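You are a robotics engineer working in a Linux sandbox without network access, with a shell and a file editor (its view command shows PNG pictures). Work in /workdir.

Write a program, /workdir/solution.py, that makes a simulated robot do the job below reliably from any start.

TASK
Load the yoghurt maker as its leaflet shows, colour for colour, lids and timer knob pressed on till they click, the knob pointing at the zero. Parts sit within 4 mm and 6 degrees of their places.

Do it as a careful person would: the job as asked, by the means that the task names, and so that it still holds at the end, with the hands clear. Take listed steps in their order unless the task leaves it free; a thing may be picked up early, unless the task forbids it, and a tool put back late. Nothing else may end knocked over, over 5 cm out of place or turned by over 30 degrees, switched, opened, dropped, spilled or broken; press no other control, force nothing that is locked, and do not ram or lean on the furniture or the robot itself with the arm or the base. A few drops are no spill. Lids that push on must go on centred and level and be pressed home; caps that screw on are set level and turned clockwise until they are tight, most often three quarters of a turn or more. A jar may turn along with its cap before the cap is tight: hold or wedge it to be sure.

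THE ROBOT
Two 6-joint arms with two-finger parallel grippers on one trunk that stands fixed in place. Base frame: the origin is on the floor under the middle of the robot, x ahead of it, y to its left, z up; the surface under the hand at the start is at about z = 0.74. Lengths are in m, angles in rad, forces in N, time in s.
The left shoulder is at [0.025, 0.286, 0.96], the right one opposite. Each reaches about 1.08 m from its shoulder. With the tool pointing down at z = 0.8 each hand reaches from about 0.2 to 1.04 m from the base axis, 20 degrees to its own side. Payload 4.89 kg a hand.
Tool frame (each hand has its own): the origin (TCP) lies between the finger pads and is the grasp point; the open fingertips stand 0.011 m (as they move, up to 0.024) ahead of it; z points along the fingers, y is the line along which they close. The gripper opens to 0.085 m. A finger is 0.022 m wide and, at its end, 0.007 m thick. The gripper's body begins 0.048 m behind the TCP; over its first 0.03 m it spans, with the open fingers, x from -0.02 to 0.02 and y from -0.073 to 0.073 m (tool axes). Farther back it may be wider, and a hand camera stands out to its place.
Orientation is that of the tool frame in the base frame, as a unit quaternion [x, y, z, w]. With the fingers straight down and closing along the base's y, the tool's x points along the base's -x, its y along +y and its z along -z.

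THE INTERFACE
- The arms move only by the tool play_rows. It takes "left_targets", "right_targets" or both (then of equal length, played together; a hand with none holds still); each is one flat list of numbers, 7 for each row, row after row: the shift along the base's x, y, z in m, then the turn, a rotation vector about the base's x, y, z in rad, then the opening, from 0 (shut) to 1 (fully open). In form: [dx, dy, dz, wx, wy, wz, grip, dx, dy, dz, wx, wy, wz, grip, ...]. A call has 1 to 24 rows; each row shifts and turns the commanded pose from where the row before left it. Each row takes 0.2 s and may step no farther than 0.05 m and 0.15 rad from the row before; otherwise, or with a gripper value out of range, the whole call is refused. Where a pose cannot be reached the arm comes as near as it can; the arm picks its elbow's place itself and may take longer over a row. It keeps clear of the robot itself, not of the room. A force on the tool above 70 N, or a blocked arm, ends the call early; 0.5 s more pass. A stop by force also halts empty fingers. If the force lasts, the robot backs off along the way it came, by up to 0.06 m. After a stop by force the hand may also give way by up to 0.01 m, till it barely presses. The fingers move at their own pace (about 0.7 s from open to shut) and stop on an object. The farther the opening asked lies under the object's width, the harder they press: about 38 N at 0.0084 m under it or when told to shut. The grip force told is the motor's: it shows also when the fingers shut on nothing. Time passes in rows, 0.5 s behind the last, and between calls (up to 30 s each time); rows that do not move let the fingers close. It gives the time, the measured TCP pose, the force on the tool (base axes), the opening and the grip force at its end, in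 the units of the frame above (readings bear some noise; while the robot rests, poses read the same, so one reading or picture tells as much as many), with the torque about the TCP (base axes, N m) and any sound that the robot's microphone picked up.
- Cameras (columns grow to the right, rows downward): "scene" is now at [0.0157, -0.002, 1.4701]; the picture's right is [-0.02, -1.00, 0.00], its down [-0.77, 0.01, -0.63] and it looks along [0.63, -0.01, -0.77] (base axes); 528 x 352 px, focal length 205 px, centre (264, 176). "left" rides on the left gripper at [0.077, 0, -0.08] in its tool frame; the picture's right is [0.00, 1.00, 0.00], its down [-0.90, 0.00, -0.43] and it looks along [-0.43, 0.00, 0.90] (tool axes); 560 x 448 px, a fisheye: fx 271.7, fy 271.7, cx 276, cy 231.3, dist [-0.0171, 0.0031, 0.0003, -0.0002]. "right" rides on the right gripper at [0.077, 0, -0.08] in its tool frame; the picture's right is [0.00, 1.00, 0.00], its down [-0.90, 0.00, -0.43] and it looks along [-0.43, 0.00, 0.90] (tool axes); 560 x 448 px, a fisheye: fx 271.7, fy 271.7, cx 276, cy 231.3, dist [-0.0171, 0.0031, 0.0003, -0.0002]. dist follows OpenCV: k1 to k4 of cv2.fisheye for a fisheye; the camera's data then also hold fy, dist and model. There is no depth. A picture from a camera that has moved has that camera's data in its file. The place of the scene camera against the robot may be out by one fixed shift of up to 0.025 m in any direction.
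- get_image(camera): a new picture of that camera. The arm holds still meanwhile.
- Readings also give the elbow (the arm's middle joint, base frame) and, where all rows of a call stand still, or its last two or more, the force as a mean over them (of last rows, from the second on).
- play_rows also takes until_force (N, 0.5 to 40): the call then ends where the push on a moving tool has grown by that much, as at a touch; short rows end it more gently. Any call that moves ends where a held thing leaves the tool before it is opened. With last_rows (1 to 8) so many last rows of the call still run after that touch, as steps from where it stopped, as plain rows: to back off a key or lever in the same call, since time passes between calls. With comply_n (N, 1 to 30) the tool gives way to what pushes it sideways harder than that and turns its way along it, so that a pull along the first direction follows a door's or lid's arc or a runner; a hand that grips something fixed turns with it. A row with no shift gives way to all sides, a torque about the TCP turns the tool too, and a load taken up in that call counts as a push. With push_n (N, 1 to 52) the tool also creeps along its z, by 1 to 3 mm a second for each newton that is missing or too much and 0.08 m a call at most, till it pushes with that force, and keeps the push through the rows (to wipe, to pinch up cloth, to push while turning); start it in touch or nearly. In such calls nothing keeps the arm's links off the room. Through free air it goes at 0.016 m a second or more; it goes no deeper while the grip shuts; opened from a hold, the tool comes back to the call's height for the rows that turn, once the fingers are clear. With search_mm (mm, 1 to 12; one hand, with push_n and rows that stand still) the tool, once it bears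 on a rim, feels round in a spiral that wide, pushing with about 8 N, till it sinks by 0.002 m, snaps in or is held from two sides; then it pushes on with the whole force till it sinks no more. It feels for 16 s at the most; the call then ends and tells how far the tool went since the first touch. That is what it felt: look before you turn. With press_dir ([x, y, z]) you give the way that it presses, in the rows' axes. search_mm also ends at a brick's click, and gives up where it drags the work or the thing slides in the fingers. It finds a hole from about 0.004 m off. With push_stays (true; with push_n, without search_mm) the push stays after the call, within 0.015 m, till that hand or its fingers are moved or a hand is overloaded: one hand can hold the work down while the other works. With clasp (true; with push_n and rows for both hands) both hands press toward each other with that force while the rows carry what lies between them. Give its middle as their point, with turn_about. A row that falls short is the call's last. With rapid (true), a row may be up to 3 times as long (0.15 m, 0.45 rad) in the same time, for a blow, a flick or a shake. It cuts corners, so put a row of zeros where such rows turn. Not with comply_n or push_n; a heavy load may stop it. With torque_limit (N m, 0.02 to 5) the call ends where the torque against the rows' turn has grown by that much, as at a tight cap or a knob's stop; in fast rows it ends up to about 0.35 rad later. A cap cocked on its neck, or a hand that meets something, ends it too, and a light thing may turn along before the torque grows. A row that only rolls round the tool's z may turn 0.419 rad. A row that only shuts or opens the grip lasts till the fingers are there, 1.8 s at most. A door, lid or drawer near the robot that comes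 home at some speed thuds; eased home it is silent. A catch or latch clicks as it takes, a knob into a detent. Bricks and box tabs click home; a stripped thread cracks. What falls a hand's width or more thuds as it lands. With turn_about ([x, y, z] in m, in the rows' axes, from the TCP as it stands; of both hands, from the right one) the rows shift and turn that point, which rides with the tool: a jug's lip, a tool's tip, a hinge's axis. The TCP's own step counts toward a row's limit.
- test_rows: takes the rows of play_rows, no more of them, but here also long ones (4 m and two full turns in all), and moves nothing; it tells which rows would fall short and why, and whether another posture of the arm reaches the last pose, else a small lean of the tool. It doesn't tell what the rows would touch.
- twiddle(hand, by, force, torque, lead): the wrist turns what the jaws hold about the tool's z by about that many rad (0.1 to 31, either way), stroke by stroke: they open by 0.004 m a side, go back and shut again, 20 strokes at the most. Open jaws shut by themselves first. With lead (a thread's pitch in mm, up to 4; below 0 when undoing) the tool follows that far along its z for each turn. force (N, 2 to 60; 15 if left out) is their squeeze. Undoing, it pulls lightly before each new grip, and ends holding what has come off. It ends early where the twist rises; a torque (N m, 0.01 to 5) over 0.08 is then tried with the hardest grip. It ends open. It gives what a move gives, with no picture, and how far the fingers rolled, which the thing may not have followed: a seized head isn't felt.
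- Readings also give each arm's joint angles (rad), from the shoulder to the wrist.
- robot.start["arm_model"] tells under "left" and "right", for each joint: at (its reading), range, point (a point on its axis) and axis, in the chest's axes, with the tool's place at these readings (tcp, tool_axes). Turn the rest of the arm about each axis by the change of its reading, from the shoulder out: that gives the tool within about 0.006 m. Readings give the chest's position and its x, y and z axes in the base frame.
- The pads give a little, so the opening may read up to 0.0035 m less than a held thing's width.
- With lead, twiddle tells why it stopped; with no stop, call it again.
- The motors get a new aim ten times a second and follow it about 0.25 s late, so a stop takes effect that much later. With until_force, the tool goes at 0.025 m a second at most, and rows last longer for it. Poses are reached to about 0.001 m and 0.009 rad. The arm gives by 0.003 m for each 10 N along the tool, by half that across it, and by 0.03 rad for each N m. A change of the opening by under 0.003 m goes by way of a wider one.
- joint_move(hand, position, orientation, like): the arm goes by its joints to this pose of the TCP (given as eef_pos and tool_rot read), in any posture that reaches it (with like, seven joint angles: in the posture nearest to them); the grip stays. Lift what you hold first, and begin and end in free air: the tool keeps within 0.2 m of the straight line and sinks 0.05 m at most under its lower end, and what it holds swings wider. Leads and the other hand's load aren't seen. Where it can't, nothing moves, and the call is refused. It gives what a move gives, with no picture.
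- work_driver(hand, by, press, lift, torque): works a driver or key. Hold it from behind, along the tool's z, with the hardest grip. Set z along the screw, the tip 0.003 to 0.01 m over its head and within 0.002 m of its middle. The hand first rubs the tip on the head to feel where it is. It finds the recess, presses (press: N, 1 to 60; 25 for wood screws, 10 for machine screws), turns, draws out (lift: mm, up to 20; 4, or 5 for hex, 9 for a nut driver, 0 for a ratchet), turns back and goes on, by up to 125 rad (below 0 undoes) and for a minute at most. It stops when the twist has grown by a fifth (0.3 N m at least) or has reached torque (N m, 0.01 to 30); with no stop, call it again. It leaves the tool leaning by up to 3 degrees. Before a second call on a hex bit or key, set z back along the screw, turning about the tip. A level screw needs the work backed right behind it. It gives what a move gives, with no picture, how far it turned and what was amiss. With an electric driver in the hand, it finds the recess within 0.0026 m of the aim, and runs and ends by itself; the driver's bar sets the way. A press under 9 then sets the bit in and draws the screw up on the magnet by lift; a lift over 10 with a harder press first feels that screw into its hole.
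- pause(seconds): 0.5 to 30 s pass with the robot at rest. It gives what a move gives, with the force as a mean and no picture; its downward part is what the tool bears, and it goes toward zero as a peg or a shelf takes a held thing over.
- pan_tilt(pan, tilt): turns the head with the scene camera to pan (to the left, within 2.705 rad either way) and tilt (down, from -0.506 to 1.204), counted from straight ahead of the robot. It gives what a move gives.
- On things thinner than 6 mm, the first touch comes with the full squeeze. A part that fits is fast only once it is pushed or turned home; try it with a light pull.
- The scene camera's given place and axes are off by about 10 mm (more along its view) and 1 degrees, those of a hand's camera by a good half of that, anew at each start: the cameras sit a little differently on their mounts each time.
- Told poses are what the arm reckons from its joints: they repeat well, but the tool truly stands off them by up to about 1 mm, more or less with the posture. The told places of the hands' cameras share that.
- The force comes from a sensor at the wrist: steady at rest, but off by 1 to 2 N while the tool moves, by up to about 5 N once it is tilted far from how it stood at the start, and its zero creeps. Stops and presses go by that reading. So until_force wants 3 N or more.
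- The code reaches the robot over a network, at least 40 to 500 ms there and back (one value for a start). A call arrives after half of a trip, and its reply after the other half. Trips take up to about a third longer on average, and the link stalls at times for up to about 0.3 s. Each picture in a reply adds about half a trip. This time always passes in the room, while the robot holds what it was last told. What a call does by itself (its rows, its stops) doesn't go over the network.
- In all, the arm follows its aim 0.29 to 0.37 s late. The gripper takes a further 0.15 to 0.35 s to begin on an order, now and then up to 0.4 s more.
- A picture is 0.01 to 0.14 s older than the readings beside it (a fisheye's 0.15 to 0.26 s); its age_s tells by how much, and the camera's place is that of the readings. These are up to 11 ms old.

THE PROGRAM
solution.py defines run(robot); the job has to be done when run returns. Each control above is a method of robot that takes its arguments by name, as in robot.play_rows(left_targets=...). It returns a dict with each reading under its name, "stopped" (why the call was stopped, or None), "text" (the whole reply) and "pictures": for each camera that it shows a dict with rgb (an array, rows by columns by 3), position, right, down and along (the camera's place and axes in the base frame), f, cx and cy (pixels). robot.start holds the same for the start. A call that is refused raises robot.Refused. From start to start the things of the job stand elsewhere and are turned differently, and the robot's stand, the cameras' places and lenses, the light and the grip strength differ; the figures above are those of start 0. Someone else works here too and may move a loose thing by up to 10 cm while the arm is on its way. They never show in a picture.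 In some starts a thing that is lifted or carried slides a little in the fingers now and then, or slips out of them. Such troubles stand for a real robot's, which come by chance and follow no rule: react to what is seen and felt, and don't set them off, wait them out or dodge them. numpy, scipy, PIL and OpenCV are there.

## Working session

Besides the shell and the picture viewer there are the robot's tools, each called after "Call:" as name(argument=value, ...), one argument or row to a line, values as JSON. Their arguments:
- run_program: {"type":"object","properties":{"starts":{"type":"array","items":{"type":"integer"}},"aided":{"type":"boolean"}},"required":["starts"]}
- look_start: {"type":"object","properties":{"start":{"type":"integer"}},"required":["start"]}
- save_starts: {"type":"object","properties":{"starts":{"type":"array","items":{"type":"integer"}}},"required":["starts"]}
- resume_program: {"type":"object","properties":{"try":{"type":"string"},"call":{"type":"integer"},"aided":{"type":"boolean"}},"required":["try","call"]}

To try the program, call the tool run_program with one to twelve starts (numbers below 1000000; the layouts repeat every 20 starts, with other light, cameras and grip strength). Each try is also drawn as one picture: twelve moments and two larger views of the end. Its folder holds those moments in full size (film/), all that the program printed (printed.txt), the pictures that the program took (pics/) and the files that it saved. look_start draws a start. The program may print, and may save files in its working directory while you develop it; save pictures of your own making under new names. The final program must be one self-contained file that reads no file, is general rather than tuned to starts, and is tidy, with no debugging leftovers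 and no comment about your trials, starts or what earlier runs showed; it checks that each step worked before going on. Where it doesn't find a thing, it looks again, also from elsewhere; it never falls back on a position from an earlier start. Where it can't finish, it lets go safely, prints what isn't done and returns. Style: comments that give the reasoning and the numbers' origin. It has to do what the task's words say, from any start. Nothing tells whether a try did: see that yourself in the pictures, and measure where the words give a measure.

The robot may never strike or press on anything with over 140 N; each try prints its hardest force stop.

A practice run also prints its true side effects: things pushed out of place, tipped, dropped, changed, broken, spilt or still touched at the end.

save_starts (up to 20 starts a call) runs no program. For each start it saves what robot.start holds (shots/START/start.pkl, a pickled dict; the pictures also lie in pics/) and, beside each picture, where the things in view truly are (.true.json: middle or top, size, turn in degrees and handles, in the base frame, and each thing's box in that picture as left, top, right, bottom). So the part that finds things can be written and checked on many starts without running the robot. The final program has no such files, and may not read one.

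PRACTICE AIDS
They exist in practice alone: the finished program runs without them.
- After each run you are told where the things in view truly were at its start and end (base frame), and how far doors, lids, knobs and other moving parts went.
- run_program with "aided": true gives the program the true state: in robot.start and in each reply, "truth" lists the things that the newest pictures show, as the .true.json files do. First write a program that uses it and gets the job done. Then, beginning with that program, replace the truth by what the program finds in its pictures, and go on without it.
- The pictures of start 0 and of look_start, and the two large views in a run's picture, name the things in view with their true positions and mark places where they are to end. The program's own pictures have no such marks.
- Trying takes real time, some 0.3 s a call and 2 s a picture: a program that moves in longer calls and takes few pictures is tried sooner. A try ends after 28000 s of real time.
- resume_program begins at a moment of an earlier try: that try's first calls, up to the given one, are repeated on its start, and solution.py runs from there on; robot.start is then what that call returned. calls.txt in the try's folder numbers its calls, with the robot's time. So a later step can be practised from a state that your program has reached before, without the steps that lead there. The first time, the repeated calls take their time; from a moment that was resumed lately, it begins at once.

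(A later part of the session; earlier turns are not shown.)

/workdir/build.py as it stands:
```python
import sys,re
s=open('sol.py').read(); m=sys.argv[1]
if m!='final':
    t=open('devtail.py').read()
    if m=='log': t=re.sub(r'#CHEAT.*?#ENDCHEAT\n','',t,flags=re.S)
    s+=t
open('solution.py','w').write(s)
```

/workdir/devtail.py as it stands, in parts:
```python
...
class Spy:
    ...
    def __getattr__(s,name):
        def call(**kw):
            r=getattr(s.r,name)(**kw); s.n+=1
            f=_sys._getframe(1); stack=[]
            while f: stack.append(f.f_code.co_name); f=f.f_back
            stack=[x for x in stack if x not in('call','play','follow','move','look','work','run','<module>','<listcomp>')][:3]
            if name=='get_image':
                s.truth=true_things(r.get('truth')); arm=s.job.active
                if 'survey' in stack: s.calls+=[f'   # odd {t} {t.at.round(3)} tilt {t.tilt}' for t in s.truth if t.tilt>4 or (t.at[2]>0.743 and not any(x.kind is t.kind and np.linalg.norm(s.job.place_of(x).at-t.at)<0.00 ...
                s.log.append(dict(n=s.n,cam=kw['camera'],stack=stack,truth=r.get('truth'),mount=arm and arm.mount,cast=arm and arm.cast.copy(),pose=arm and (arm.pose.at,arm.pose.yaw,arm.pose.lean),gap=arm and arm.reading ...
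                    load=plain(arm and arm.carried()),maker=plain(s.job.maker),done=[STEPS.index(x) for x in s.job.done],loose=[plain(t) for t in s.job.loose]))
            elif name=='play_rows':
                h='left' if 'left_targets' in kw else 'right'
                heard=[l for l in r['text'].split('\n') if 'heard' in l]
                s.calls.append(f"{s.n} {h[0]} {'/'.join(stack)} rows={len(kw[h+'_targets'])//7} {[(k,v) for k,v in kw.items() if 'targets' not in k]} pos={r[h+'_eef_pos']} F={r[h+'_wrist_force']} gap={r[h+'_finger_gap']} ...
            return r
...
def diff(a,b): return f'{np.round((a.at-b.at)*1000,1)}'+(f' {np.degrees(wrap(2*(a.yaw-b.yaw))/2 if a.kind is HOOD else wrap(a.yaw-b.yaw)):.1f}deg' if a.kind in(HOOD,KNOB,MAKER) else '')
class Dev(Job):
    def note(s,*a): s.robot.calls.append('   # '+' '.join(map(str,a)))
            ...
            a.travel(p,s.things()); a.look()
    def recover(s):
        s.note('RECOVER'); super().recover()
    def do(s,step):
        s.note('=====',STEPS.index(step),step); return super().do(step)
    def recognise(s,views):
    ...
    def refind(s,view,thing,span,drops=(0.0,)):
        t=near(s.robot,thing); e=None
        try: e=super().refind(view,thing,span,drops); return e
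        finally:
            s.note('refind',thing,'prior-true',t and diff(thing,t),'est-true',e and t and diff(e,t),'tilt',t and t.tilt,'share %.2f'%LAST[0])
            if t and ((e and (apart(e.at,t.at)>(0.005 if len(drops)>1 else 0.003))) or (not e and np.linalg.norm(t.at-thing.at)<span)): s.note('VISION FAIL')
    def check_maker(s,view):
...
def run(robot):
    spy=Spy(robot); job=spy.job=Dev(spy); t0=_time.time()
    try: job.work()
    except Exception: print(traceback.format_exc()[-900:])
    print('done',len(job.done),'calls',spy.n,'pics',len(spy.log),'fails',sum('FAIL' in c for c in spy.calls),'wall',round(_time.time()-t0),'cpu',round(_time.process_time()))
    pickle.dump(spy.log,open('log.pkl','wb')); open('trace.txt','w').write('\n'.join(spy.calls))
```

```bash
cd /workdir && grep -n -B3 -A3 FAIL runs/013_start3/trace.txt | cut -c1-260; echo; grep -n -B6 -A6 'RECOVER' runs/013_start5/trace.txt | cut -c1-300; echo; grep -v 'look_from\|survey' runs/013_start7/trace.txt | grep -n -B9 -A7 'RECOVER' | cut -c1-280 | head -80
```

```text
46-69 l pick/do/do rows=3 [] pos=[0.5394, 0.3287, 0.8072] F=[-0.6, 0.5, -1.9] gap=0.0491 33.0  
47-70 l travel/insert/do rows=22 [] pos=[0.5935, 0.1014, 0.8898] F=[-0.8, 0.3, -1.5] gap=0.0491 33.0  
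48-   # refind pink pot prior-true [-0.5  0.5 -0.3] est-true [-2.5  4.6 -3.6] tilt 0 share 0.72
49:   # VISION FAIL
50-   # maker change [-0.1  0.3  0. ] -0.0deg est-true [0.  0.3 0. ] 0.0deg
51-72 l insert/do/do rows=2 [] pos=[0.5935, 0.1015, 0.8897] F=[-0.7, 0.7, -1.4] gap=0.0491 33.2  
52-73 l insert/do/do rows=7 [('until_force', 6)] pos=[0.5941, 0.1026, 0.838] F=[-0.5, 0.6, -1.0] gap=0.0491 32.8  

96-113 r grip/pick/do rows=1 [] pos=[0.3786, -0.4998, 1.1008] F=[-0.2, -0.4, -0.2] gap=0.0659 0.1  
97-114 r travel/pick/do rows=24 [] pos=[0.7672, -0.3869, 0.907] F=[-0.3, -0.1, -0.3] gap=0.0663 0.1  
98-115 r travel/pick/do rows=4 [] pos=[0.8012, -0.3772, 0.8906] F=[-0.5, -0.4, 0.3] gap=0.0663 0.1  
99-   # refind red lid prior-true [-0.1 -0.4  0. ] est-true [ 0.2 -0.6  0. ] tilt 0 share 0.81
100-117 r pick/do/do rows=2 [] pos=[0.8012, -0.3773, 0.8906] F=[-0.9, -0.2, -0.1] gap=0.0663 0.0  
101-118 r pick/do/do rows=14 [('until_force', 6)] pos=[0.8011, -0.3769, 0.7715] F=[-0.4, 0.3, 1.5] gap=0.0663 0.2 stopped in row 14 (right hand): the force on the tool changed by as much as was asked; the commanded pose now lies on the row's line, as far along as the tool got 
102:   # RECOVER
103-119 r grip/recover/recover rows=1 [] pos=[0.8011, -0.3769, 0.7703] F=[0.0, -0.4, 0.1] gap=0.0784 0.1  
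104-120 r recover/recover/_run_code rows=7 [] pos=[0.8008, -0.3768, 0.8894] F=[-0.4, -0.6, -0.6] gap=0.0784 0.1  
105-121 r grip/survey/recover rows=1 [] pos=[0.8008, -0.3768, 0.8895] F=[0.0, -0.6, -0.5] gap=0.085 0.1  
106-122 r travel/look_from/look_from rows=16 [] pos=[0.6881, -0.1716, 0.9702] F=[0.5, -0.2, -0.5] gap=0.085 0.0  
107-124 r travel/look_from/look_from rows=12 [] pos=[0.8077, -0.3069, 0.9701] F=[-0.7, 0.4, -0.2] gap=0.085 0.1  
108-126 r travel/look_from/look_from rows=11 [] pos=[0.8886, -0.1791, 0.9703] F=[-0.2, -1.0, 0.1] gap=0.085 0.1  

2-2 r begin/begin/_run_code rows=11 [] pos=[0.3795, -0.5002, 1.1001] F=[0.0, 0.1, -0.3] gap=0.0853 0.0  
3-38 r travel/begin/_run_code rows=24 [] pos=[0.7909, 0.0583, 0.9765] F=[-0.7, 1.4, -0.2] gap=0.0853 0.1  
4-39 r travel/begin/_run_code rows=3 [] pos=[0.7965, 0.0604, 0.98] F=[-0.8, 0.8, -0.4] gap=0.0853 0.1  
5-   # ===== 0 pink pot
6-62 l grip/pick/do rows=1 [] pos=[0.8358, 0.0497, 0.9703] F=[-0.6, -0.2, 0.3] gap=0.0645 0.0  
7-63 l travel/pick/do rows=18 [] pos=[0.5506, 0.0589, 0.89] F=[-0.2, -0.3, 0.0] gap=0.0645 0.1  
8-   # refind pink pot prior-true [-1. -0.  0.] est-true [-0.7 -0.1  0. ] tilt 0 share 0.94
9-65 l pick/do/do rows=2 [] pos=[0.5505, 0.0588, 0.8899] F=[-0.1, -0.4, 0.5] gap=0.0645 0.0  
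10-66 l pick/do/do rows=11 [('until_force', 6)] pos=[0.551, 0.0586, 0.8227] F=[-0.6, -1.4, 2.2] gap=0.0645 0.2 stopped in row 8 (left hand): the force on the tool changed by as much as was asked; the commanded pose now lies on the row's line, as far along as the tool got 
11:   # RECOVER
12-67 l grip/recover/recover rows=1 [] pos=[0.551, 0.0586, 0.8226] F=[-0.5, -0.1, 0.2] gap=0.0763 0.0  
13-68 l recover/recover/_run_code rows=5 [] pos=[0.5511, 0.0585, 0.8903] F=[0.0, -0.7, -0.1] gap=0.0763 0.1  
14-   # ===== 0 pink pot
15-90 r grip/pick/do rows=1 [] pos=[0.8364, -0.0359, 0.9707] F=[-0.3, -0.7, -0.3] gap=0.0645 0.0  
16-91 r travel/pick/do rows=24 [] pos=[0.4543, 0.119, 0.8914] F=[-0.5, -0.3, -0.5] gap=0.0645 0.1  
17-   # refind pink pot prior-true [-0.9 -1.   0. ] est-true [0.7 0.1 0. ] tilt 0 share 0.98
18-93 r pick/do/do rows=2 [] pos=[0.4568, 0.1202, 0.8912] F=[-0.1, -0.4, -0.6] gap=0.0645 0.0  
--
52-122 r grip/pick/do rows=1 [] pos=[0.7497, 0.0164, 0.8897] F=[-0.2, -0.2, -1.1] gap=0.0635 0.1  
53-123 r travel/pick/do rows=17 [] pos=[0.5453, 0.1952, 0.8897] F=[-0.1, -1.0, -0.6] gap=0.0635 0.0  
54-   # refind white pot prior-true [-1.2 -0.1  0. ] est-true [0.3 1.6 0. ] tilt 0 share 0.96
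55-125 r pick/do/do rows=2 [] pos=[0.5466, 0.1974, 0.8899] F=[-0.5, -1.1, -0.5] gap=0.0635 0.1  
56-126 r pick/do/do rows=11 [('until_force', 6)] pos=[0.5466, 0.1974, 0.7928] F=[-0.4, -0.5, -0.2] gap=0.0635 0.1  
57-   # refind white pot prior-true [0.3 1.6 0. ] est-true [-0.2  0.9  0. ] tilt 0 share 0.85
58-128 r grip/pick/do rows=1 [] pos=[0.5467, 0.1973, 0.7931] F=[0.4, -0.8, 0.2] gap=0.0496 39.0  
59-129 r pick/do/do rows=3 [] pos=[0.5465, 0.1972, 0.8076] F=[-0.2, -0.3, -2.6] gap=0.0496 38.7  
60-130 r travel/insert/do rows=23 [] pos=[0.689, 0.0685, 0.8919] F=[0.1, -0.5, -0.1] gap=0.0375 0.1 stopped in row 15 (right hand): the held thing left the tool; the commanded pose is now the measured one 
61:   # RECOVER
62-131 r grip/recover/recover rows=1 [] pos=[0.6891, 0.0676, 0.89] F=[0.3, -0.4, -0.7] gap=0.0496 0.1  
63-132 r recover/recover/_run_code rows=2 [] pos=[0.6892, 0.0678, 0.8904] F=[-0.6, -0.9, -0.9] gap=0.0496 0.1  
64-   # odd white pot [0.617 0.156 0.732] tilt 90
65-   # odd white pot [0.617 0.156 0.732] tilt 90
66-   # odd white pot [0.617 0.156 0.732] tilt 90
67-   # odd white pot [0.617 0.156 0.732] tilt 90
68-   # odd white pot [0.617 0.156 0.732] tilt 90
--
169-255 r travel/insert/do rows=24 [] pos=[0.6489, 0.0153, 0.8691] F=[0.5, -0.3, -2.2] gap=0.0487 38.8  
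170-256 r travel/insert/do rows=2 [] pos=[0.6491, 0.0153, 0.8898] F=[0.6, -0.2, -2.9] gap=0.0487 38.8  
171-   # refind pink pot prior-true [ 9.9  0.3 15.2] est-true [17.6 -1.9  4. ] tilt 36 share 0.44
172-   # VISION FAIL
173-   # maker change [ 0.1 -0.3  0. ] -0.0deg est-true [0.3 0.8 0. ] -0.2deg
174-258 r insert/do/do rows=2 [] pos=[0.6413, 0.0178, 0.8896] F=[0.0, -0.5, -2.1] gap=0.0487 39.3  
175-259 r insert/do/do rows=5 [('until_force', 6)] pos=[0.6423, 0.0177, 0.8546] F=[0.8, -0.8, -0.4] gap=0.0487 38.9 stopped in row 5 (right hand): the force on the tool changed by as much as was asked; the commanded pose now lies on the row's line, as far along as the tool got 
176-260 r insert/do/do rows=13 [('until_force', 5)] pos=[0.6427, 0.0175, 0.8544] F=[0.9, -0.2, 0.4] gap=0.0487 38.5 stopped in row 3 (right hand): the force on the tool changed by as much as was asked; the commanded pose now lies on the row's line, as far along as the tool got 
177-261 r insert/do/do rows=2 [('push_n', 10), ('search_mm', 6), ('press_dir', [0, 0, -1])] pos=[0.6468, 0.0203, 0.8522] F=[0.0, -0.1, 4.8] gap=0.0487 38.9  
178:   # RECOVER
179-262 r travel/set_down/recover rows=24 [] pos=[0.5852, 0.1056, 0.8215] F=[0.3, 0.1, -2.1] gap=0.0487 39.4  
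180-263 r travel/set_down/recover rows=1 [] pos=[0.5853, 0.1056, 0.8216] F=[0.1, -0.3, -2.3] gap=0.0487 39.0  
181-264 r set_down/recover/recover rows=9 [('until_force', 4)] pos=[0.5858, 0.1058, 0.8147] F=[0.6, 0.1, -0.5] gap=0.0487 39.3 stopped in row 5 (right hand): the force on the tool changed by as much as was asked; the commanded pose now lies on the row's line, as far along as the 
182-265 r grip/release/set_down rows=1 [] pos=[0.5858, 0.1058, 0.8147] F=[0.0, -0.5, -0.4] gap=0.0583 0.1  
183-266 r release/set_down/recover rows=5 [] pos=[0.5857, 0.106, 0.89] F=[-0.1, 0.0, -1.2] gap=0.0583 0.1  
184-267 r grip/recover/recover rows=1 [] pos=[0.5857, 0.106, 0.89] F=[0.2, -0.3, -0.7] gap=0.0704 0.1  
185-268 r recover/recover/_run_code rows=2 [] pos=[0.5857, 0.106, 0.89] F=[-0.2, -0.5, -0.9] gap=0.0704 0.0  
--
234-   # maker change [-0.8  1.1  0. ] 0.4deg est-true [-0.5  1.7  0. ] 0.2deg
235-340 r insert/do/do rows=2 [] pos=[0.6991, -0.0331, 0.8897] F=[0.2, -0.6, -1.7] gap=0.0499 38.7  
236-341 r insert/do/do rows=6 [('until_force', 6)] pos=[0.6995, -0.0329, 0.8405] F=[0.4, -0.1, -1.7] gap=0.0499 38.8  
237-342 r insert/do/do rows=12 [('until_force', 5)] pos=[0.7003, -0.0326, 0.8334] F=[0.6, 0.4, -2.2] gap=0.0499 38.8 stopped in row 5 (right hand): the force on the tool changed by as much as was asked; the commanded pose now lies on the row's line, as far along as the tool got 
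238-343 r insert/do/do rows=2 [('push_n', 10), ('search_mm', 6), ('press_dir', [0, 0, -1])] pos=[0.6959, -0.0352, 0.8141] F=[13.7, -5.1, 5.2] gap=0.0499 38.5  
239-344 r grip/release/insert rows=1 [] pos=[0.6961, -0.0352, 0.8142] F=[0.1, -0.8, -1.0] gap=0.058 0.1  
240-345 r release/insert/do rows=5 [] pos=[0.6901, -0.0332, 0.8858] F=[0.1, -0.1, -1.3] gap=0.058 0.0  
241-   # refind brown pot prior-true [2.2 2.2 0. ] est-true [-0.4  1.   0. ] tilt 0 share 0.71
242-   # ===== 8 white pot
243:   # RECOVER
244-347 r grip/recover/recover rows=1 [] pos=[0.6901, -0.0332, 0.8857] F=[-0.2, -0.1, -1.0] gap=0.0701 0.0  
245-348 r recover/recover/_run_code rows=2 [] pos=[0.6903, -0.033, 0.8897] F=[0.5, -0.3, -1.5] gap=0.0701 0.1  
246-   # odd white pot [0.647 0.175 0.732] tilt 90
247-   # odd white pot [0.647 0.175 0.732] tilt 90
248-   # odd white pot [0.647 0.175 0.732] tilt 90
249-   # odd white pot [0.647 0.175 0.732] tilt 90
250-   # odd white pot [0.647 0.175 0.732] tilt 90
--
254-   # odd white pot [0.647 0.175 0.732] tilt 90
255-   # odd white pot [0.647 0.175 0.732] tilt 90
256-   # odd white pot [0.647 0.175 0.732] tilt 90
257-   # odd white pot [0.647 0.175 0.732] tilt 90
258-   # odd white pot [0.647 0.175 0.732] tilt 90
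259-   # odd white pot [0.647 0.175 0.732] tilt 90
260-   # odd white pot [0.647 0.175 0.732] tilt 90
261-   # odd white pot [0.647 0.175 0.732] tilt 90
```

View /workdir/runs/013_start7/film.png

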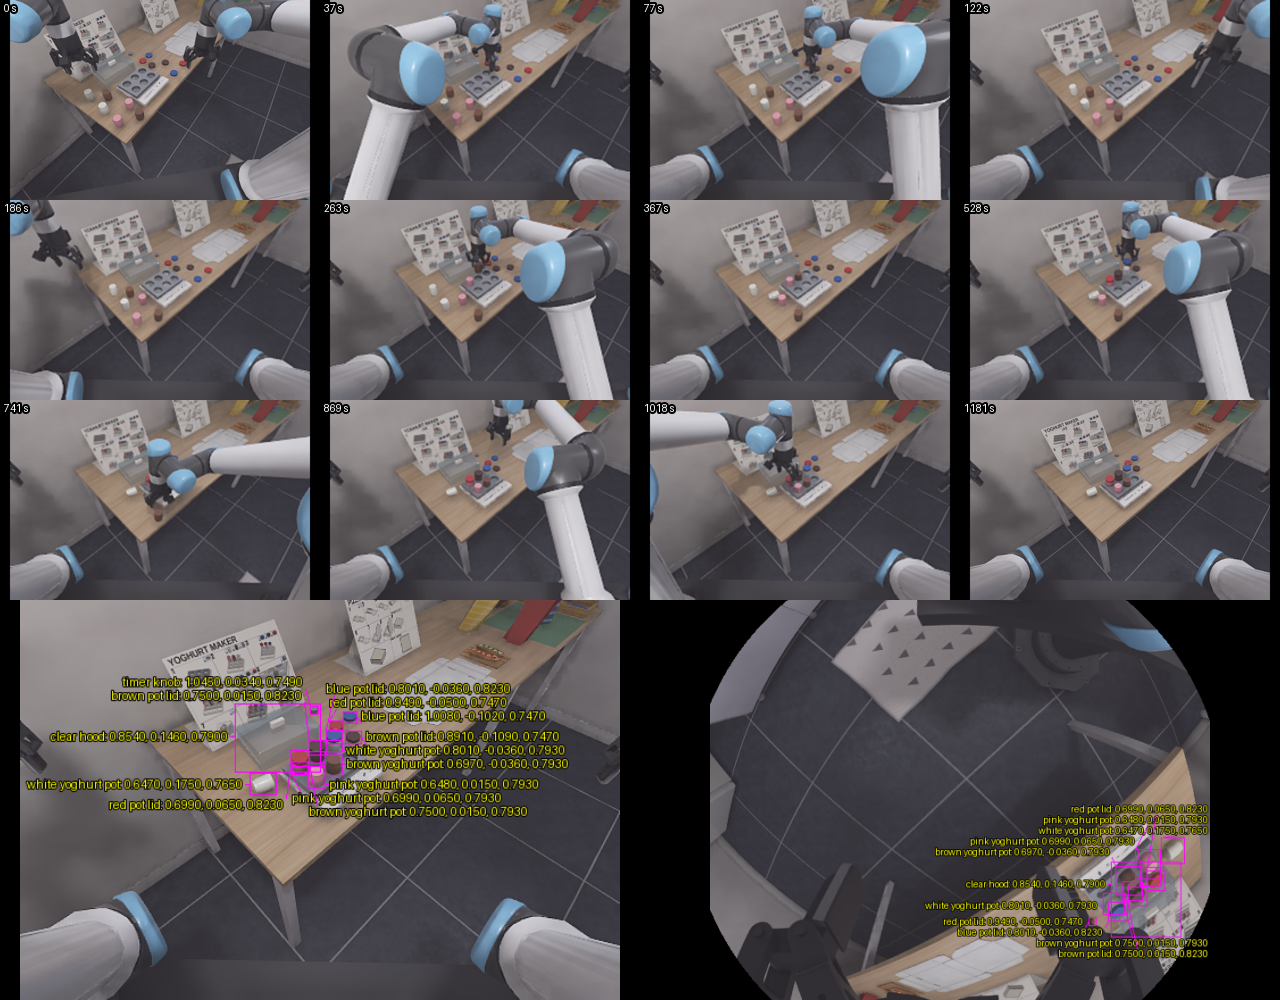

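```bash
cd /workdir && python3 - <<'EOF'
t=open('devtail.py').read()
t=t.replace("    def recover(s):\n        s.note('RECOVER'); super().recover()\n","    def recover(s):\n        s.note('RECOVER'); super().recover()\n        if len(s.loose)+len(s.done)<14: raise RuntimeError('missing')\n")
t=t.replace("""s.calls.append(f"{s.n} {h[0]}""","""s.calls.append(f"{s.n} t={r['time']:.0f} {h[0]}""")
t=t.replace("            if t and ((e and (apart","            if t and len(drops)>1 and (np.linalg.norm(t.at-thing.at)>0.003 or t.tilt>2): print('slid',len(s.done),thing,diff(t,thing),t.tilt)\n            if t and ((e and (apart")
t=t.replace("print(traceback.format_exc()[-900:])","print(traceback.format_exc()[-300:])")
open('devtail.py','w').write(t)
EOF
python3 build.py log; grep -n "odd\|refind red lid" runs/013_start5/trace.txt | head -5
```

```text
99:   # refind red lid prior-true [-0.1 -0.4  0. ] est-true [ 0.2 -0.6  0. ] tilt 0 share 0.81
125:   # refind red lid prior-true [-0.6  0.5  0. ] est-true [-0.3  0.6  0. ] tilt 0 share 0.96
128:   # refind red lid prior-true [-0.3  0.6  0. ] est-true [0.  0.7 0. ] tilt 0 share 0.98
133:   # refind red lid prior-true [-0.2  0.4  0. ] est-true [-0.2 -0.   0.3] tilt 1 share 1.00
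140:   # refind red lid prior-true [-0.5 -0.2  0. ] est-true [ 0.3 -0.7  0. ] tilt 0 share 0.94
```

Call:
run_program(
  starts=[6,8,10,12,13,14,15,17],
  aided=true,
)

```text
start 6: the program ran to its end; ended at 683 s after 329 calls; force stops 0; side effects: none; picture: runs/014_start6/film.png
truly, at the start (base frame, m): pink yoghurt pot middle [0.328, 0.243, 0.773], turned -33.0 degrees; brown yoghurt pot middle [0.359, 0.092, 0.773], turned -80.0 degrees; white yoghurt pot middle [0.518, 0.352, 0.773], turned -60.0 degrees; pink yoghurt pot middle [0.466, 0.216, 0.773], turned -137.0 degrees; brown yoghurt pot middle [0.412, 0.269, 0.773], turned -149.0 degrees; white yoghurt pot middle [0.434, 0.146, 0.773], turned 134.0 degrees; clear hood middle [0.716, 0.209, 0.79], turned 132.0 degrees; red pot lid middle [0.806, -0.026, 0.747], turned -56.0 degrees; brown pot lid middle [0.815, -0.141, 0.747], turned 150.0 degrees; blue pot lid middle [0.675, -0.212, 0.747], turned -172.0 degrees; red pot lid middle [0.763, -0.25, 0.747], turned -73.0 degrees; brown pot lid middle [0.69, -0.075, 0.747], turned 116.0 degrees; blue pot lid middle [0.939, -0.056, 0.747], turned 90.0 degrees; timer knob middle [0.916, 0.037, 0.749], turned 82.0 degrees; yoghurt maker middle [0.565, 0.042, 0.761], turned -45.0 degrees; pizza box lid flap middle [0.89, -0.231, 0.741], turned to 0.0 degrees (shut 90.0, open 0.0)
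truly, at the end (base frame, m): pink yoghurt pot middle [0.508, 0.085, 0.793], turned 96.0 degrees; brown yoghurt pot middle [0.609, 0.085, 0.793], turned -56.0 degrees; white yoghurt pot middle [0.661, 0.035, 0.793], turned -90.0 degrees; pink yoghurt pot middle [0.559, 0.137, 0.793], turned 43.0 degrees; brown yoghurt pot middle [0.559, 0.035, 0.793], turned 66.0 degrees; white yoghurt pot middle [0.609, -0.016, 0.793], turned -71.0 degrees; clear hood middle [0.584, 0.06, 0.81], turned 135.0 degrees; red pot lid middle [0.559, 0.137, 0.823], turned 75.0 degrees; brown pot lid middle [0.559, 0.035, 0.823], turned 51.0 degrees; blue pot lid middle [0.661, 0.035, 0.823], turned -158.0 degrees; red pot lid middle [0.508, 0.085, 0.823], turned 102.0 degrees; brown pot lid middle [0.609, 0.085, 0.823], turned 146.0 degrees; blue pot lid middle [0.609, -0.016, 0.823], turned -15.0 degrees; timer knob middle [0.542, -0.059, 0.78], turned -45.0 degrees
truly, parts that move: pizza box lid flap turns from 90 (shut) to 0 (open) degrees: 0 at the start, 0 to 0 on the way, 0 at the end; pizza box left lid wing turns from 90 (shut) to 0 (open) degrees: 0 at the start, 0 to 0 on the way, 0 at the end; pizza box right lid wing turns from 90 (shut) to 0 (open) degrees: 0 at the start, 0 to 0 on the way, 0 at the end; pizza box lid turns from 90 (shut) to 0 (open) degrees: 0 at the start, 0 to 0 on the way, 0 at the end
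done 14 calls 329 pics 84 fails 0 wall 354 cpu 24

start 8: the program ran to its end; ended at 396 s after 164 calls; force stops 0; side effects: none; picture: runs/014_start8/film.png
truly, at the start (base frame, m): pink yoghurt pot middle [0.367, 0.108, 0.773], turned -171.0 degrees; brown yoghurt pot middle [0.46, 0.066, 0.773], turned 159.0 degrees; white yoghurt pot middle [0.577, 0.313, 0.773], turned -66.0 degrees; pink yoghurt pot middle [0.519, 0.223, 0.773], turned 140.0 degrees; brown yoghurt pot middle [0.619, 0.215, 0.773], turned -34.0 degrees; white yoghurt pot middle [0.542, 0.128, 0.773], turned 95.0 degrees; clear hood middle [0.764, 0.1, 0.79], turned 135.0 degrees; red pot lid middle [0.783, -0.253, 0.747], turned 143.0 degrees; brown pot lid middle [0.844, -0.18, 0.747], turned 119.0 degrees; blue pot lid middle [0.66, -0.24, 0.747], turned 132.0 degrees; red pot lid middle [0.774, -0.375, 0.747], turned 114.0 degrees; brown pot lid middle [0.728, -0.172, 0.747], turned 132.0 degrees; blue pot lid middle [0.953, -0.118, 0.747], turned 30.0 degrees; timer knob middle [0.9, 0.016, 0.749], turned 77.0 degrees; yoghurt maker middle [0.6, -0.064, 0.761], turned -45.0 degrees; pizza box lid flap middle [0.925, -0.337, 0.741], turned to 0.0 degrees (shut 90.0, open 0.0)
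truly, at the end (base frame, m): pink yoghurt pot middle [0.367, 0.108, 0.773], turned -171.0 degrees; brown yoghurt pot middle [0.651, -0.026, 0.793], turned -179.0 degrees; white yoghurt pot middle [0.703, -0.078, 0.793], turned -91.0 degrees; pink yoghurt pot middle [0.6, 0.026, 0.793], turned -104.0 degrees; brown yoghurt pot middle [0.619, 0.215, 0.773], turned -34.0 degrees; white yoghurt pot middle [0.504, 0.071, 0.765], turned 147.0 degrees; clear hood middle [0.764, 0.1, 0.79], turned 135.0 degrees; red pot lid middle [0.783, -0.253, 0.747], turned 143.0 degrees; brown pot lid middle [0.844, -0.18, 0.747], turned 119.0 degrees; blue pot lid middle [0.66, -0.24, 0.747], turned 132.0 degrees; red pot lid middle [0.837, -0.318, 0.747], turned 113.0 degrees; brown pot lid middle [0.728, -0.172, 0.747], turned 132.0 degrees; blue pot lid middle [0.953, -0.118, 0.747], turned 30.0 degrees; timer knob middle [0.9, 0.016, 0.749], turned 77.0 degrees; yoghurt maker middle [0.606, -0.07, 0.761], turned -46.0 degrees; pizza box lid flap middle [0.925, -0.337, 0.741], turned to 0.0 degrees (shut 90.0, open 0.0)
truly, parts that move: pizza box lid flap turns from 90 (shut) to 0 (open) degrees: 0 at the start, 0 to 0 on the way, 0 at the end; pizza box left lid wing turns from 90 (shut) to 0 (open) degrees: 0 at the start, 0 to 0 on the way, 0 at the end; pizza box right lid wing turns from 90 (shut) to 0 (open) degrees: 0 at the start, 0 to 0 on the way, 0 at the end; pizza box lid turns from 90 (shut) to 0 (open) degrees: 0 at the start, 0 to 0 on the way, 0 at the end
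slid 0 pink pot [  0.2   0.5 -14.6] 0
slid 1 brown pot [-1.   0.  -0.1] 9
red lid: the red lid is not where it should be
rk()
         ~~~~~~~~^^
  File "solution.py", line 840, in work
    self.recover()
    ~~~~~~~~~~~~^^
  File "solution.py", line 901, in recover
    if len(s.loose)+len(s.done)<14: raise RuntimeError('missing')
                                    ^^^^^^^^^^^^^^^^^^^^^^^^^^^^^
RuntimeError: missing

done 3 calls 164 pics 54 fails 0 wall 218 cpu 25

start 10: the program ran to its end; ended at 800 s after 347 calls; force stops 0; side effects: none; picture: runs/014_start10/film.png
truly, at the start (base frame, m): pink yoghurt pot middle [0.327, 0.206, 0.773], turned 178.0 degrees; brown yoghurt pot middle [0.432, 0.151, 0.773], turned 120.0 degrees; white yoghurt pot middle [0.628, 0.373, 0.773], turned -18.0 degrees; pink yoghurt pot middle [0.586, 0.305, 0.773], turned 135.0 degrees; brown yoghurt pot middle [0.49, 0.355, 0.773], turned -161.0 degrees; white yoghurt pot middle [0.404, 0.252, 0.773], turned 30.0 degrees; clear hood middle [0.759, 0.237, 0.79], turned 133.0 degrees; red pot lid middle [0.804, 0.048, 0.747], turned 47.0 degrees; brown pot lid middle [0.817, -0.197, 0.747], turned 28.0 degrees; blue pot lid middle [0.641, -0.163, 0.747], turned 39.0 degrees; red pot lid middle [0.775, -0.12, 0.747], turned -35.0 degrees; brown pot lid middle [0.705, -0.063, 0.747], turned 131.0 degrees; blue pot lid middle [0.953, 0.099, 0.747], turned -31.0 degrees; timer knob middle [0.869, 0.086, 0.749], turned 112.0 degrees; yoghurt maker middle [0.6, 0.077, 0.761], turned -45.0 degrees; yoghurt maker leaflet middle [0.915, 0.392, 0.873], turned -45.0 degrees
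truly, at the end (base frame, m): pink yoghurt pot middle [0.594, 0.173, 0.793], turned -58.0 degrees; brown yoghurt pot middle [0.594, 0.072, 0.793], turned 51.0 degrees; white yoghurt pot middle [0.645, 0.02, 0.793], turned -109.0 degrees; pink yoghurt pot middle [0.543, 0.122, 0.793], turned -50.0 degrees; brown yoghurt pot middle [0.645, 0.122, 0.793], turned -175.0 degrees; white yoghurt pot middle [0.695, 0.071, 0.793], turned 15.0 degrees; clear hood middle [0.619, 0.096, 0.81], turned 134.0 degrees; red pot lid middle [0.594, 0.173, 0.823], turned -173.0 degrees; brown pot lid middle [0.594, 0.072, 0.823], turned -67.0 degrees; blue pot lid middle [0.695, 0.071, 0.823], turned 54.0 degrees; red pot lid middle [0.543, 0.122, 0.823], turned 151.0 degrees; brown pot lid middle [0.645, 0.122, 0.823], turned 156.0 degrees; blue pot lid middle [0.645, 0.02, 0.823], turned -106.0 degrees; timer knob middle [0.578, -0.023, 0.78], turned -45.0 degrees
truly, parts that move: pizza box lid flap turns from 90 (shut) to 0 (open) degrees: 0 at the start, 0 to 0 on the way, 0 at the end; pizza box left lid wing turns from 90 (shut) to 0 (open) degrees: 0 at the start, 0 to 0 on the way, 0 at the end; pizza box lid turns from 90 (shut) to 0 (open) degrees: 0 at the start, 0 to 0 on the way, 0 at the end
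slid 1 brown pot [-0.  -0.3 -4.6] 0
hood: the left hand was stopped: stopped in row 8 (left hand): the held thing left the tool; the commanded pose is now the measured one
done 14 calls 347 pics 92 fails 0 wall 409 cpu 25

start 12: the program ran to its end; ended at 745 s after 335 calls; force stops 0; side effects: none; picture: runs/014_start12/film.png
truly, at the start (base frame, m): pink yoghurt pot middle [0.271, 0.03, 0.773], turned -4.0 degrees; brown yoghurt pot middle [0.369, 0.006, 0.773], turned -170.0 degrees; white yoghurt pot middle [0.426, 0.178, 0.773], turned 132.0 degrees; pink yoghurt pot middle [0.53, 0.191, 0.773], turned -135.0 degrees; brown yoghurt pot middle [0.47, 0.229, 0.773], turned -47.0 degrees; white yoghurt pot middle [0.483, 0.083, 0.773], turned -20.0 degrees; clear hood middle [0.731, 0.117, 0.79], turned 139.0 degrees; red pot lid middle [0.781, -0.125, 0.747], turned 139.0 degrees; brown pot lid middle [0.798, -0.249, 0.747], turned 89.0 degrees; blue pot lid middle [0.679, -0.293, 0.747], turned -85.0 degrees; red pot lid middle [0.775, -0.378, 0.747], turned 175.0 degrees; brown pot lid middle [0.71, -0.199, 0.747], turned 30.0 degrees; blue pot lid middle [0.848, -0.029, 0.747], turned 102.0 degrees; timer knob middle [0.944, 0.018, 0.749], turned 47.0 degrees; yoghurt maker leaflet middle [0.837, 0.311, 0.873], turned -47.0 degrees; yoghurt maker middle [0.6, -0.064, 0.761], turned -45.0 degrees
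truly, at the end (base frame, m): pink yoghurt pot middle [0.594, 0.032, 0.793], turned 54.0 degrees; brown yoghurt pot middle [0.644, -0.02, 0.793], turned 144.0 degrees; white yoghurt pot middle [0.645, -0.121, 0.793], turned -10.0 degrees; pink yoghurt pot middle [0.543, -0.019, 0.793], turned 13.0 degrees; brown yoghurt pot middle [0.593, -0.07, 0.793], turned 170.0 degrees; white yoghurt pot middle [0.696, -0.07, 0.793], turned -80.0 degrees; clear hood middle [0.619, -0.045, 0.81], turned 135.0 degrees; red pot lid middle [0.543, -0.019, 0.823], turned 34.0 degrees; brown pot lid middle [0.644, -0.02, 0.823], turned 83.0 degrees; blue pot lid middle [0.696, -0.07, 0.823], turned -105.0 degrees; red pot lid middle [0.594, 0.032, 0.823], turned -70.0 degrees; brown pot lid middle [0.593, -0.07, 0.823], turned -51.0 degrees; blue pot lid middle [0.645, -0.121, 0.823], turned 23.0 degrees; timer knob middle [0.578, -0.165, 0.78], turned -45.0 degrees
truly, parts that move: pizza box lid flap turns from 90 (shut) to 0 (open) degrees: 0 at the start, 0 to 0 on the way, 0 at the end; pizza box left lid wing turns from 90 (shut) to 0 (open) degrees: 0 at the start, 0 to 0 on the way, 0 at the end; pizza box right lid wing turns from 90 (shut) to 0 (open) degrees: 0 at the start, 0 to 0 on the way, 0 at the end; pizza box lid turns from 90 (shut) to 0 (open) degrees: 0 at the start, 0 to 0 on the way, 0 at the end
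pink pot: the left hand was stopped: stopped in row 8 (left hand): the force on the tool changed by as much as was asked; the commanded pose now lies on the row's line, as far along as the tool got
slid 0 pink pot [ 0.5 -1.2 -4.3] 0
slid 7 brown pot [ 0.4 -0.6 -4.4] 0
done 14 calls 335 pics 91 fails 0 wall 400 cpu 28

start 13: the program ran to its end; ended at 783 s after 348 calls; force stops 0; side effects: none; picture: runs/014_start13/film.png
truly, at the start (base frame, m): pink yoghurt pot middle [0.35, 0.065, 0.773], turned 92.0 degrees; brown yoghurt pot middle [0.413, 0.006, 0.773], turned -116.0 degrees; white yoghurt pot middle [0.584, 0.304, 0.773], turned 104.0 degrees; pink yoghurt pot middle [0.567, 0.163, 0.773], turned -40.0 degrees; brown yoghurt pot middle [0.653, 0.244, 0.773], turned -80.0 degrees; white yoghurt pot middle [0.457, 0.094, 0.773], turned 79.0 degrees; clear hood middle [0.764, 0.1, 0.79], turned 135.0 degrees; red pot lid middle [0.822, -0.122, 0.747], turned 134.0 degrees; brown pot lid middle [0.859, -0.262, 0.747], turned 166.0 degrees; blue pot lid middle [0.682, -0.262, 0.747], turned 144.0 degrees; red pot lid middle [0.75, -0.339, 0.747], turned 71.0 degrees; brown pot lid middle [0.755, -0.194, 0.747], turned -114.0 degrees; blue pot lid middle [0.935, -0.115, 0.747], turned -85.0 degrees; timer knob middle [0.862, -0.07, 0.749], turned -120.0 degrees; yoghurt maker leaflet middle [0.953, 0.199, 0.873], turned -47.0 degrees; yoghurt maker middle [0.6, -0.064, 0.761], turned -45.0 degrees
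truly, at the end (base frame, m): pink yoghurt pot middle [0.594, 0.031, 0.793], turned -124.0 degrees; brown yoghurt pot middle [0.645, -0.02, 0.793], turned -87.0 degrees; white yoghurt pot middle [0.645, -0.121, 0.793], turned 14.0 degrees; pink yoghurt pot middle [0.543, -0.019, 0.793], turned 115.0 degrees; brown yoghurt pot middle [0.593, -0.07, 0.793], turned -154.0 degrees; white yoghurt pot middle [0.696, -0.071, 0.793], turned 84.0 degrees; clear hood middle [0.619, -0.045, 0.81], turned 135.0 degrees; red pot lid middle [0.543, -0.019, 0.823], turned -56.0 degrees; brown pot lid middle [0.645, -0.02, 0.823], turned 165.0 degrees; blue pot lid middle [0.696, -0.071, 0.823], turned 124.0 degrees; red pot lid middle [0.594, 0.031, 0.823], turned -173.0 degrees; brown pot lid middle [0.593, -0.07, 0.823], turned 148.0 degrees; blue pot lid middle [0.645, -0.121, 0.823], turned 177.0 degrees; timer knob middle [0.578, -0.165, 0.78], turned -45.0 degrees
truly, parts that move: pizza box lid flap turns from 90 (shut) to 0 (open) degrees: 0 at the start, 0 to 0 on the way, 0 at the end; pizza box left lid wing turns from 90 (shut) to 0 (open) degrees: 0 at the start, 0 to 0 on the way, 0 at the end; pizza box right lid wing turns from 90 (shut) to 0 (open) degrees: 0 at the start, 0 to 0 on the way, 0 at the end; pizza box lid turns from 90 (shut) to 0 (open) degrees: 0 at the start, 0 to 0 on the way, 0 at the end
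brown pot: the right hand was stopped: stopped in row 8 (right hand): the held thing left the tool; the commanded pose is now the measured one
slid 10 brown lid [ 0.2 -0.8 -3.5] 1
slid 11 blue lid [ 0.1 -0.4  7.5] 1
done 14 calls 348 pics 92 fails 0 wall 393 cpu 27

start 14: the program ran to its end; ended at 762 s after 329 calls; force stops 0; side effects: none; picture: runs/014_start14/film.png
truly, at the start (base frame, m): pink yoghurt pot middle [0.304, 0.13, 0.773], turned -126.0 degrees; brown yoghurt pot middle [0.362, 0.062, 0.773], turned 48.0 degrees; white yoghurt pot middle [0.472, 0.261, 0.773], turned -66.0 degrees; pink yoghurt pot middle [0.622, 0.243, 0.773], turned 153.0 degrees; brown yoghurt pot middle [0.546, 0.343, 0.773], turned 147.0 degrees; white yoghurt pot middle [0.441, 0.132, 0.773], turned -32.0 degrees; clear hood middle [0.77, 0.155, 0.79], turned 134.0 degrees; red pot lid middle [0.827, -0.076, 0.747], turned -99.0 degrees; brown pot lid middle [0.9, -0.175, 0.747], turned -154.0 degrees; blue pot lid middle [0.673, -0.287, 0.747], turned 24.0 degrees; red pot lid middle [0.731, -0.113, 0.747], turned -39.0 degrees; brown pot lid middle [0.744, -0.216, 0.747], turned 144.0 degrees; blue pot lid middle [0.918, 0.062, 0.747], turned 156.0 degrees; timer knob middle [0.875, -0.01, 0.749], turned -161.0 degrees; yoghurt maker leaflet middle [0.915, 0.322, 0.873], turned -45.0 degrees; yoghurt maker middle [0.6, 0.006, 0.761], turned -45.0 degrees
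truly, at the end (base frame, m): pink yoghurt pot middle [0.589, 0.104, 0.793], turned 13.0 degrees; brown yoghurt pot middle [0.591, 0.003, 0.793], turned -88.0 degrees; white yoghurt pot middle [0.643, -0.047, 0.793], turned 153.0 degrees; pink yoghurt pot middle [0.539, 0.053, 0.793], turned -2.0 degrees; brown yoghurt pot middle [0.64, 0.054, 0.793], turned 137.0 degrees; white yoghurt pot middle [0.692, 0.005, 0.793], turned -32.0 degrees; clear hood middle [0.615, 0.027, 0.81], turned 136.0 degrees; red pot lid middle [0.539, 0.053, 0.823], turned 65.0 degrees; brown pot lid middle [0.591, 0.003, 0.823], turned 111.0 degrees; blue pot lid middle [0.692, 0.005, 0.823], turned 9.0 degrees; red pot lid middle [0.589, 0.104, 0.823], turned 102.0 degrees; brown pot lid middle [0.64, 0.054, 0.823], turned 140.0 degrees; blue pot lid middle [0.643, -0.047, 0.823], turned 122.0 degrees; timer knob middle [0.576, -0.092, 0.78], turned -44.0 degrees
truly, parts that move: pizza box lid flap turns from 90 (shut) to 0 (open) degrees: 0 at the start, 0 to 0 on the way, 0 at the end; pizza box left lid wing turns from 90 (shut) to 0 (open) degrees: 0 at the start, 0 to 0 on the way, 0 at the end; pizza box right lid wing turns from 90 (shut) to 0 (open) degrees: 0 at the start, 0 to 0 on the way, 0 at the end; pizza box lid turns from 90 (shut) to 0 (open) degrees: 0 at the start, 0 to 0 on the way, 0 at the end
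done 14 calls 329 pics 84 fails 1 wall 400 cpu 24

start 15: the program ran to its end; ended at 690 s after 315 calls; force stops 0; side effects: none; picture: runs/014_start15/film.png
truly, at the start (base frame, m): pink yoghurt pot middle [0.382, 0.257, 0.773], turned 89.0 degrees; brown yoghurt pot middle [0.382, 0.12, 0.773], turned 46.0 degrees; white yoghurt pot middle [0.43, 0.18, 0.773], turned 0.0 degrees; pink yoghurt pot middle [0.497, 0.233, 0.773], turned 59.0 degrees; brown yoghurt pot middle [0.293, 0.176, 0.773], turned 127.0 degrees; white yoghurt pot middle [0.468, 0.341, 0.773], turned 41.0 degrees; clear hood middle [0.72, 0.192, 0.79], turned 134.0 degrees; red pot lid middle [0.79, 0.002, 0.747], turned 64.0 degrees; brown pot lid middle [0.781, -0.163, 0.747], turned -48.0 degrees; blue pot lid middle [0.631, -0.17, 0.747], turned 65.0 degrees; red pot lid middle [0.693, -0.237, 0.747], turned -170.0 degrees; brown pot lid middle [0.722, -0.068, 0.747], turned 149.0 degrees; blue pot lid middle [0.828, -0.094, 0.747], turned -114.0 degrees; timer knob middle [0.887, 0.013, 0.749], turned -8.0 degrees; yoghurt maker leaflet middle [0.81, 0.403, 0.873], turned -46.0 degrees; yoghurt maker middle [0.565, 0.042, 0.761], turned -45.0 degrees
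truly, at the end (base frame, m): pink yoghurt pot middle [0.556, 0.137, 0.793], turned -156.0 degrees; brown yoghurt pot middle [0.556, 0.037, 0.793], turned -49.0 degrees; white yoghurt pot middle [0.607, -0.014, 0.793], turned -75.0 degrees; pink yoghurt pot middle [0.506, 0.085, 0.793], turned -114.0 degrees; brown yoghurt pot middle [0.608, 0.086, 0.793], turned 146.0 degrees; white yoghurt pot middle [0.659, 0.036, 0.793], turned 12.0 degrees; clear hood middle [0.582, 0.061, 0.81], turned 135.0 degrees; red pot lid middle [0.556, 0.137, 0.823], turned -146.0 degrees; brown pot lid middle [0.556, 0.037, 0.823], turned -148.0 degrees; blue pot lid middle [0.659, 0.036, 0.823], turned 80.0 degrees; red pot lid middle [0.506, 0.085, 0.823], turned 5.0 degrees; brown pot lid middle [0.608, 0.086, 0.823], turned 173.0 degrees; blue pot lid middle [0.607, -0.014, 0.823], turned 142.0 degrees; timer knob middle [0.541, -0.059, 0.78], turned -44.0 degrees
truly, parts that move: pizza box lid flap turns from 90 (shut) to 0 (open) degrees: 0 at the start, 0 to 0 on the way, 0 at the end; pizza box left lid wing turns from 90 (shut) to 0 (open) degrees: 0 at the start, 0 to 0 on the way, 0 at the end; pizza box right lid wing turns from 90 (shut) to 0 (open) degrees: 0 at the start, 0 to 0 on the way, 0 at the end; pizza box lid turns from 90 (shut) to 0 (open) degrees: 0 at the start, 0 to 0 on the way, 0 at the end
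done 14 calls 315 pics 82 fails 0 wall 360 cpu 22

start 17: the program ran to its end; ended at 735 s after 306 calls; force stops 0; side effects: none; picture: runs/014_start17/film.png
truly, at the start (base frame, m): pink yoghurt pot middle [0.397, 0.096, 0.773], turned 136.0 degrees; brown yoghurt pot middle [0.39, -0.009, 0.773], turned 144.0 degrees; white yoghurt pot middle [0.533, 0.127, 0.773], turned -42.0 degrees; pink yoghurt pot middle [0.444, 0.152, 0.773], turned 143.0 degrees; brown yoghurt pot middle [0.615, 0.198, 0.773], turned -109.0 degrees; white yoghurt pot middle [0.479, 0.07, 0.773], turned 124.0 degrees; clear hood middle [0.769, 0.102, 0.79], turned 133.0 degrees; red pot lid middle [0.832, -0.178, 0.747], turned 127.0 degrees; brown pot lid middle [0.854, -0.27, 0.747], turned 171.0 degrees; blue pot lid middle [0.651, -0.276, 0.747], turned 100.0 degrees; red pot lid middle [0.703, -0.335, 0.747], turned 137.0 degrees; brown pot lid middle [0.718, -0.204, 0.747], turned -81.0 degrees; blue pot lid middle [0.88, -0.08, 0.747], turned 104.0 degrees; timer knob middle [0.944, 0.005, 0.749], turned -69.0 degrees; yoghurt maker middle [0.6, -0.064, 0.761], turned -45.0 degrees; yoghurt maker leaflet middle [0.868, 0.291, 0.873], turned -44.0 degrees
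truly, at the end (base frame, m): pink yoghurt pot middle [0.594, 0.031, 0.793], turned -126.0 degrees; brown yoghurt pot middle [0.645, -0.02, 0.793], turned 179.0 degrees; white yoghurt pot middle [0.696, -0.071, 0.793], turned -62.0 degrees; pink yoghurt pot middle [0.544, -0.019, 0.793], turned -87.0 degrees; brown yoghurt pot middle [0.594, -0.07, 0.793], turned 176.0 degrees; white yoghurt pot middle [0.646, -0.121, 0.793], turned 29.0 degrees; clear hood middle [0.619, -0.046, 0.81], turned 135.0 degrees; red pot lid middle [0.544, -0.019, 0.823], turned -63.0 degrees; brown pot lid middle [0.645, -0.02, 0.823], turned 171.0 degrees; blue pot lid middle [0.696, -0.071, 0.823], turned 80.0 degrees; red pot lid middle [0.594, 0.031, 0.823], turned -108.0 degrees; brown pot lid middle [0.594, -0.07, 0.823], turned -176.0 degrees; blue pot lid middle [0.646, -0.121, 0.823], turned -1.0 degrees; timer knob middle [0.578, -0.165, 0.78], turned -45.0 degrees
truly, parts that move: pizza box lid flap turns from 90 (shut) to 0 (open) degrees: 0 at the start, 0 to 0 on the way, 0 at the end; pizza box left lid wing turns from 90 (shut) to 0 (open) degrees: 0 at the start, 0 to 0 on the way, 0 at the end; pizza box right lid wing turns from 90 (shut) to 0 (open) degrees: 0 at the start, 0 to 0 on the way, 0 at the end; pizza box lid turns from 90 (shut) to 0 (open) degrees: 0 at the start, 0 to 0 on the way, 0 at the end
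done 14 calls 306 pics 82 fails 0 wall 381 cpu 22
```

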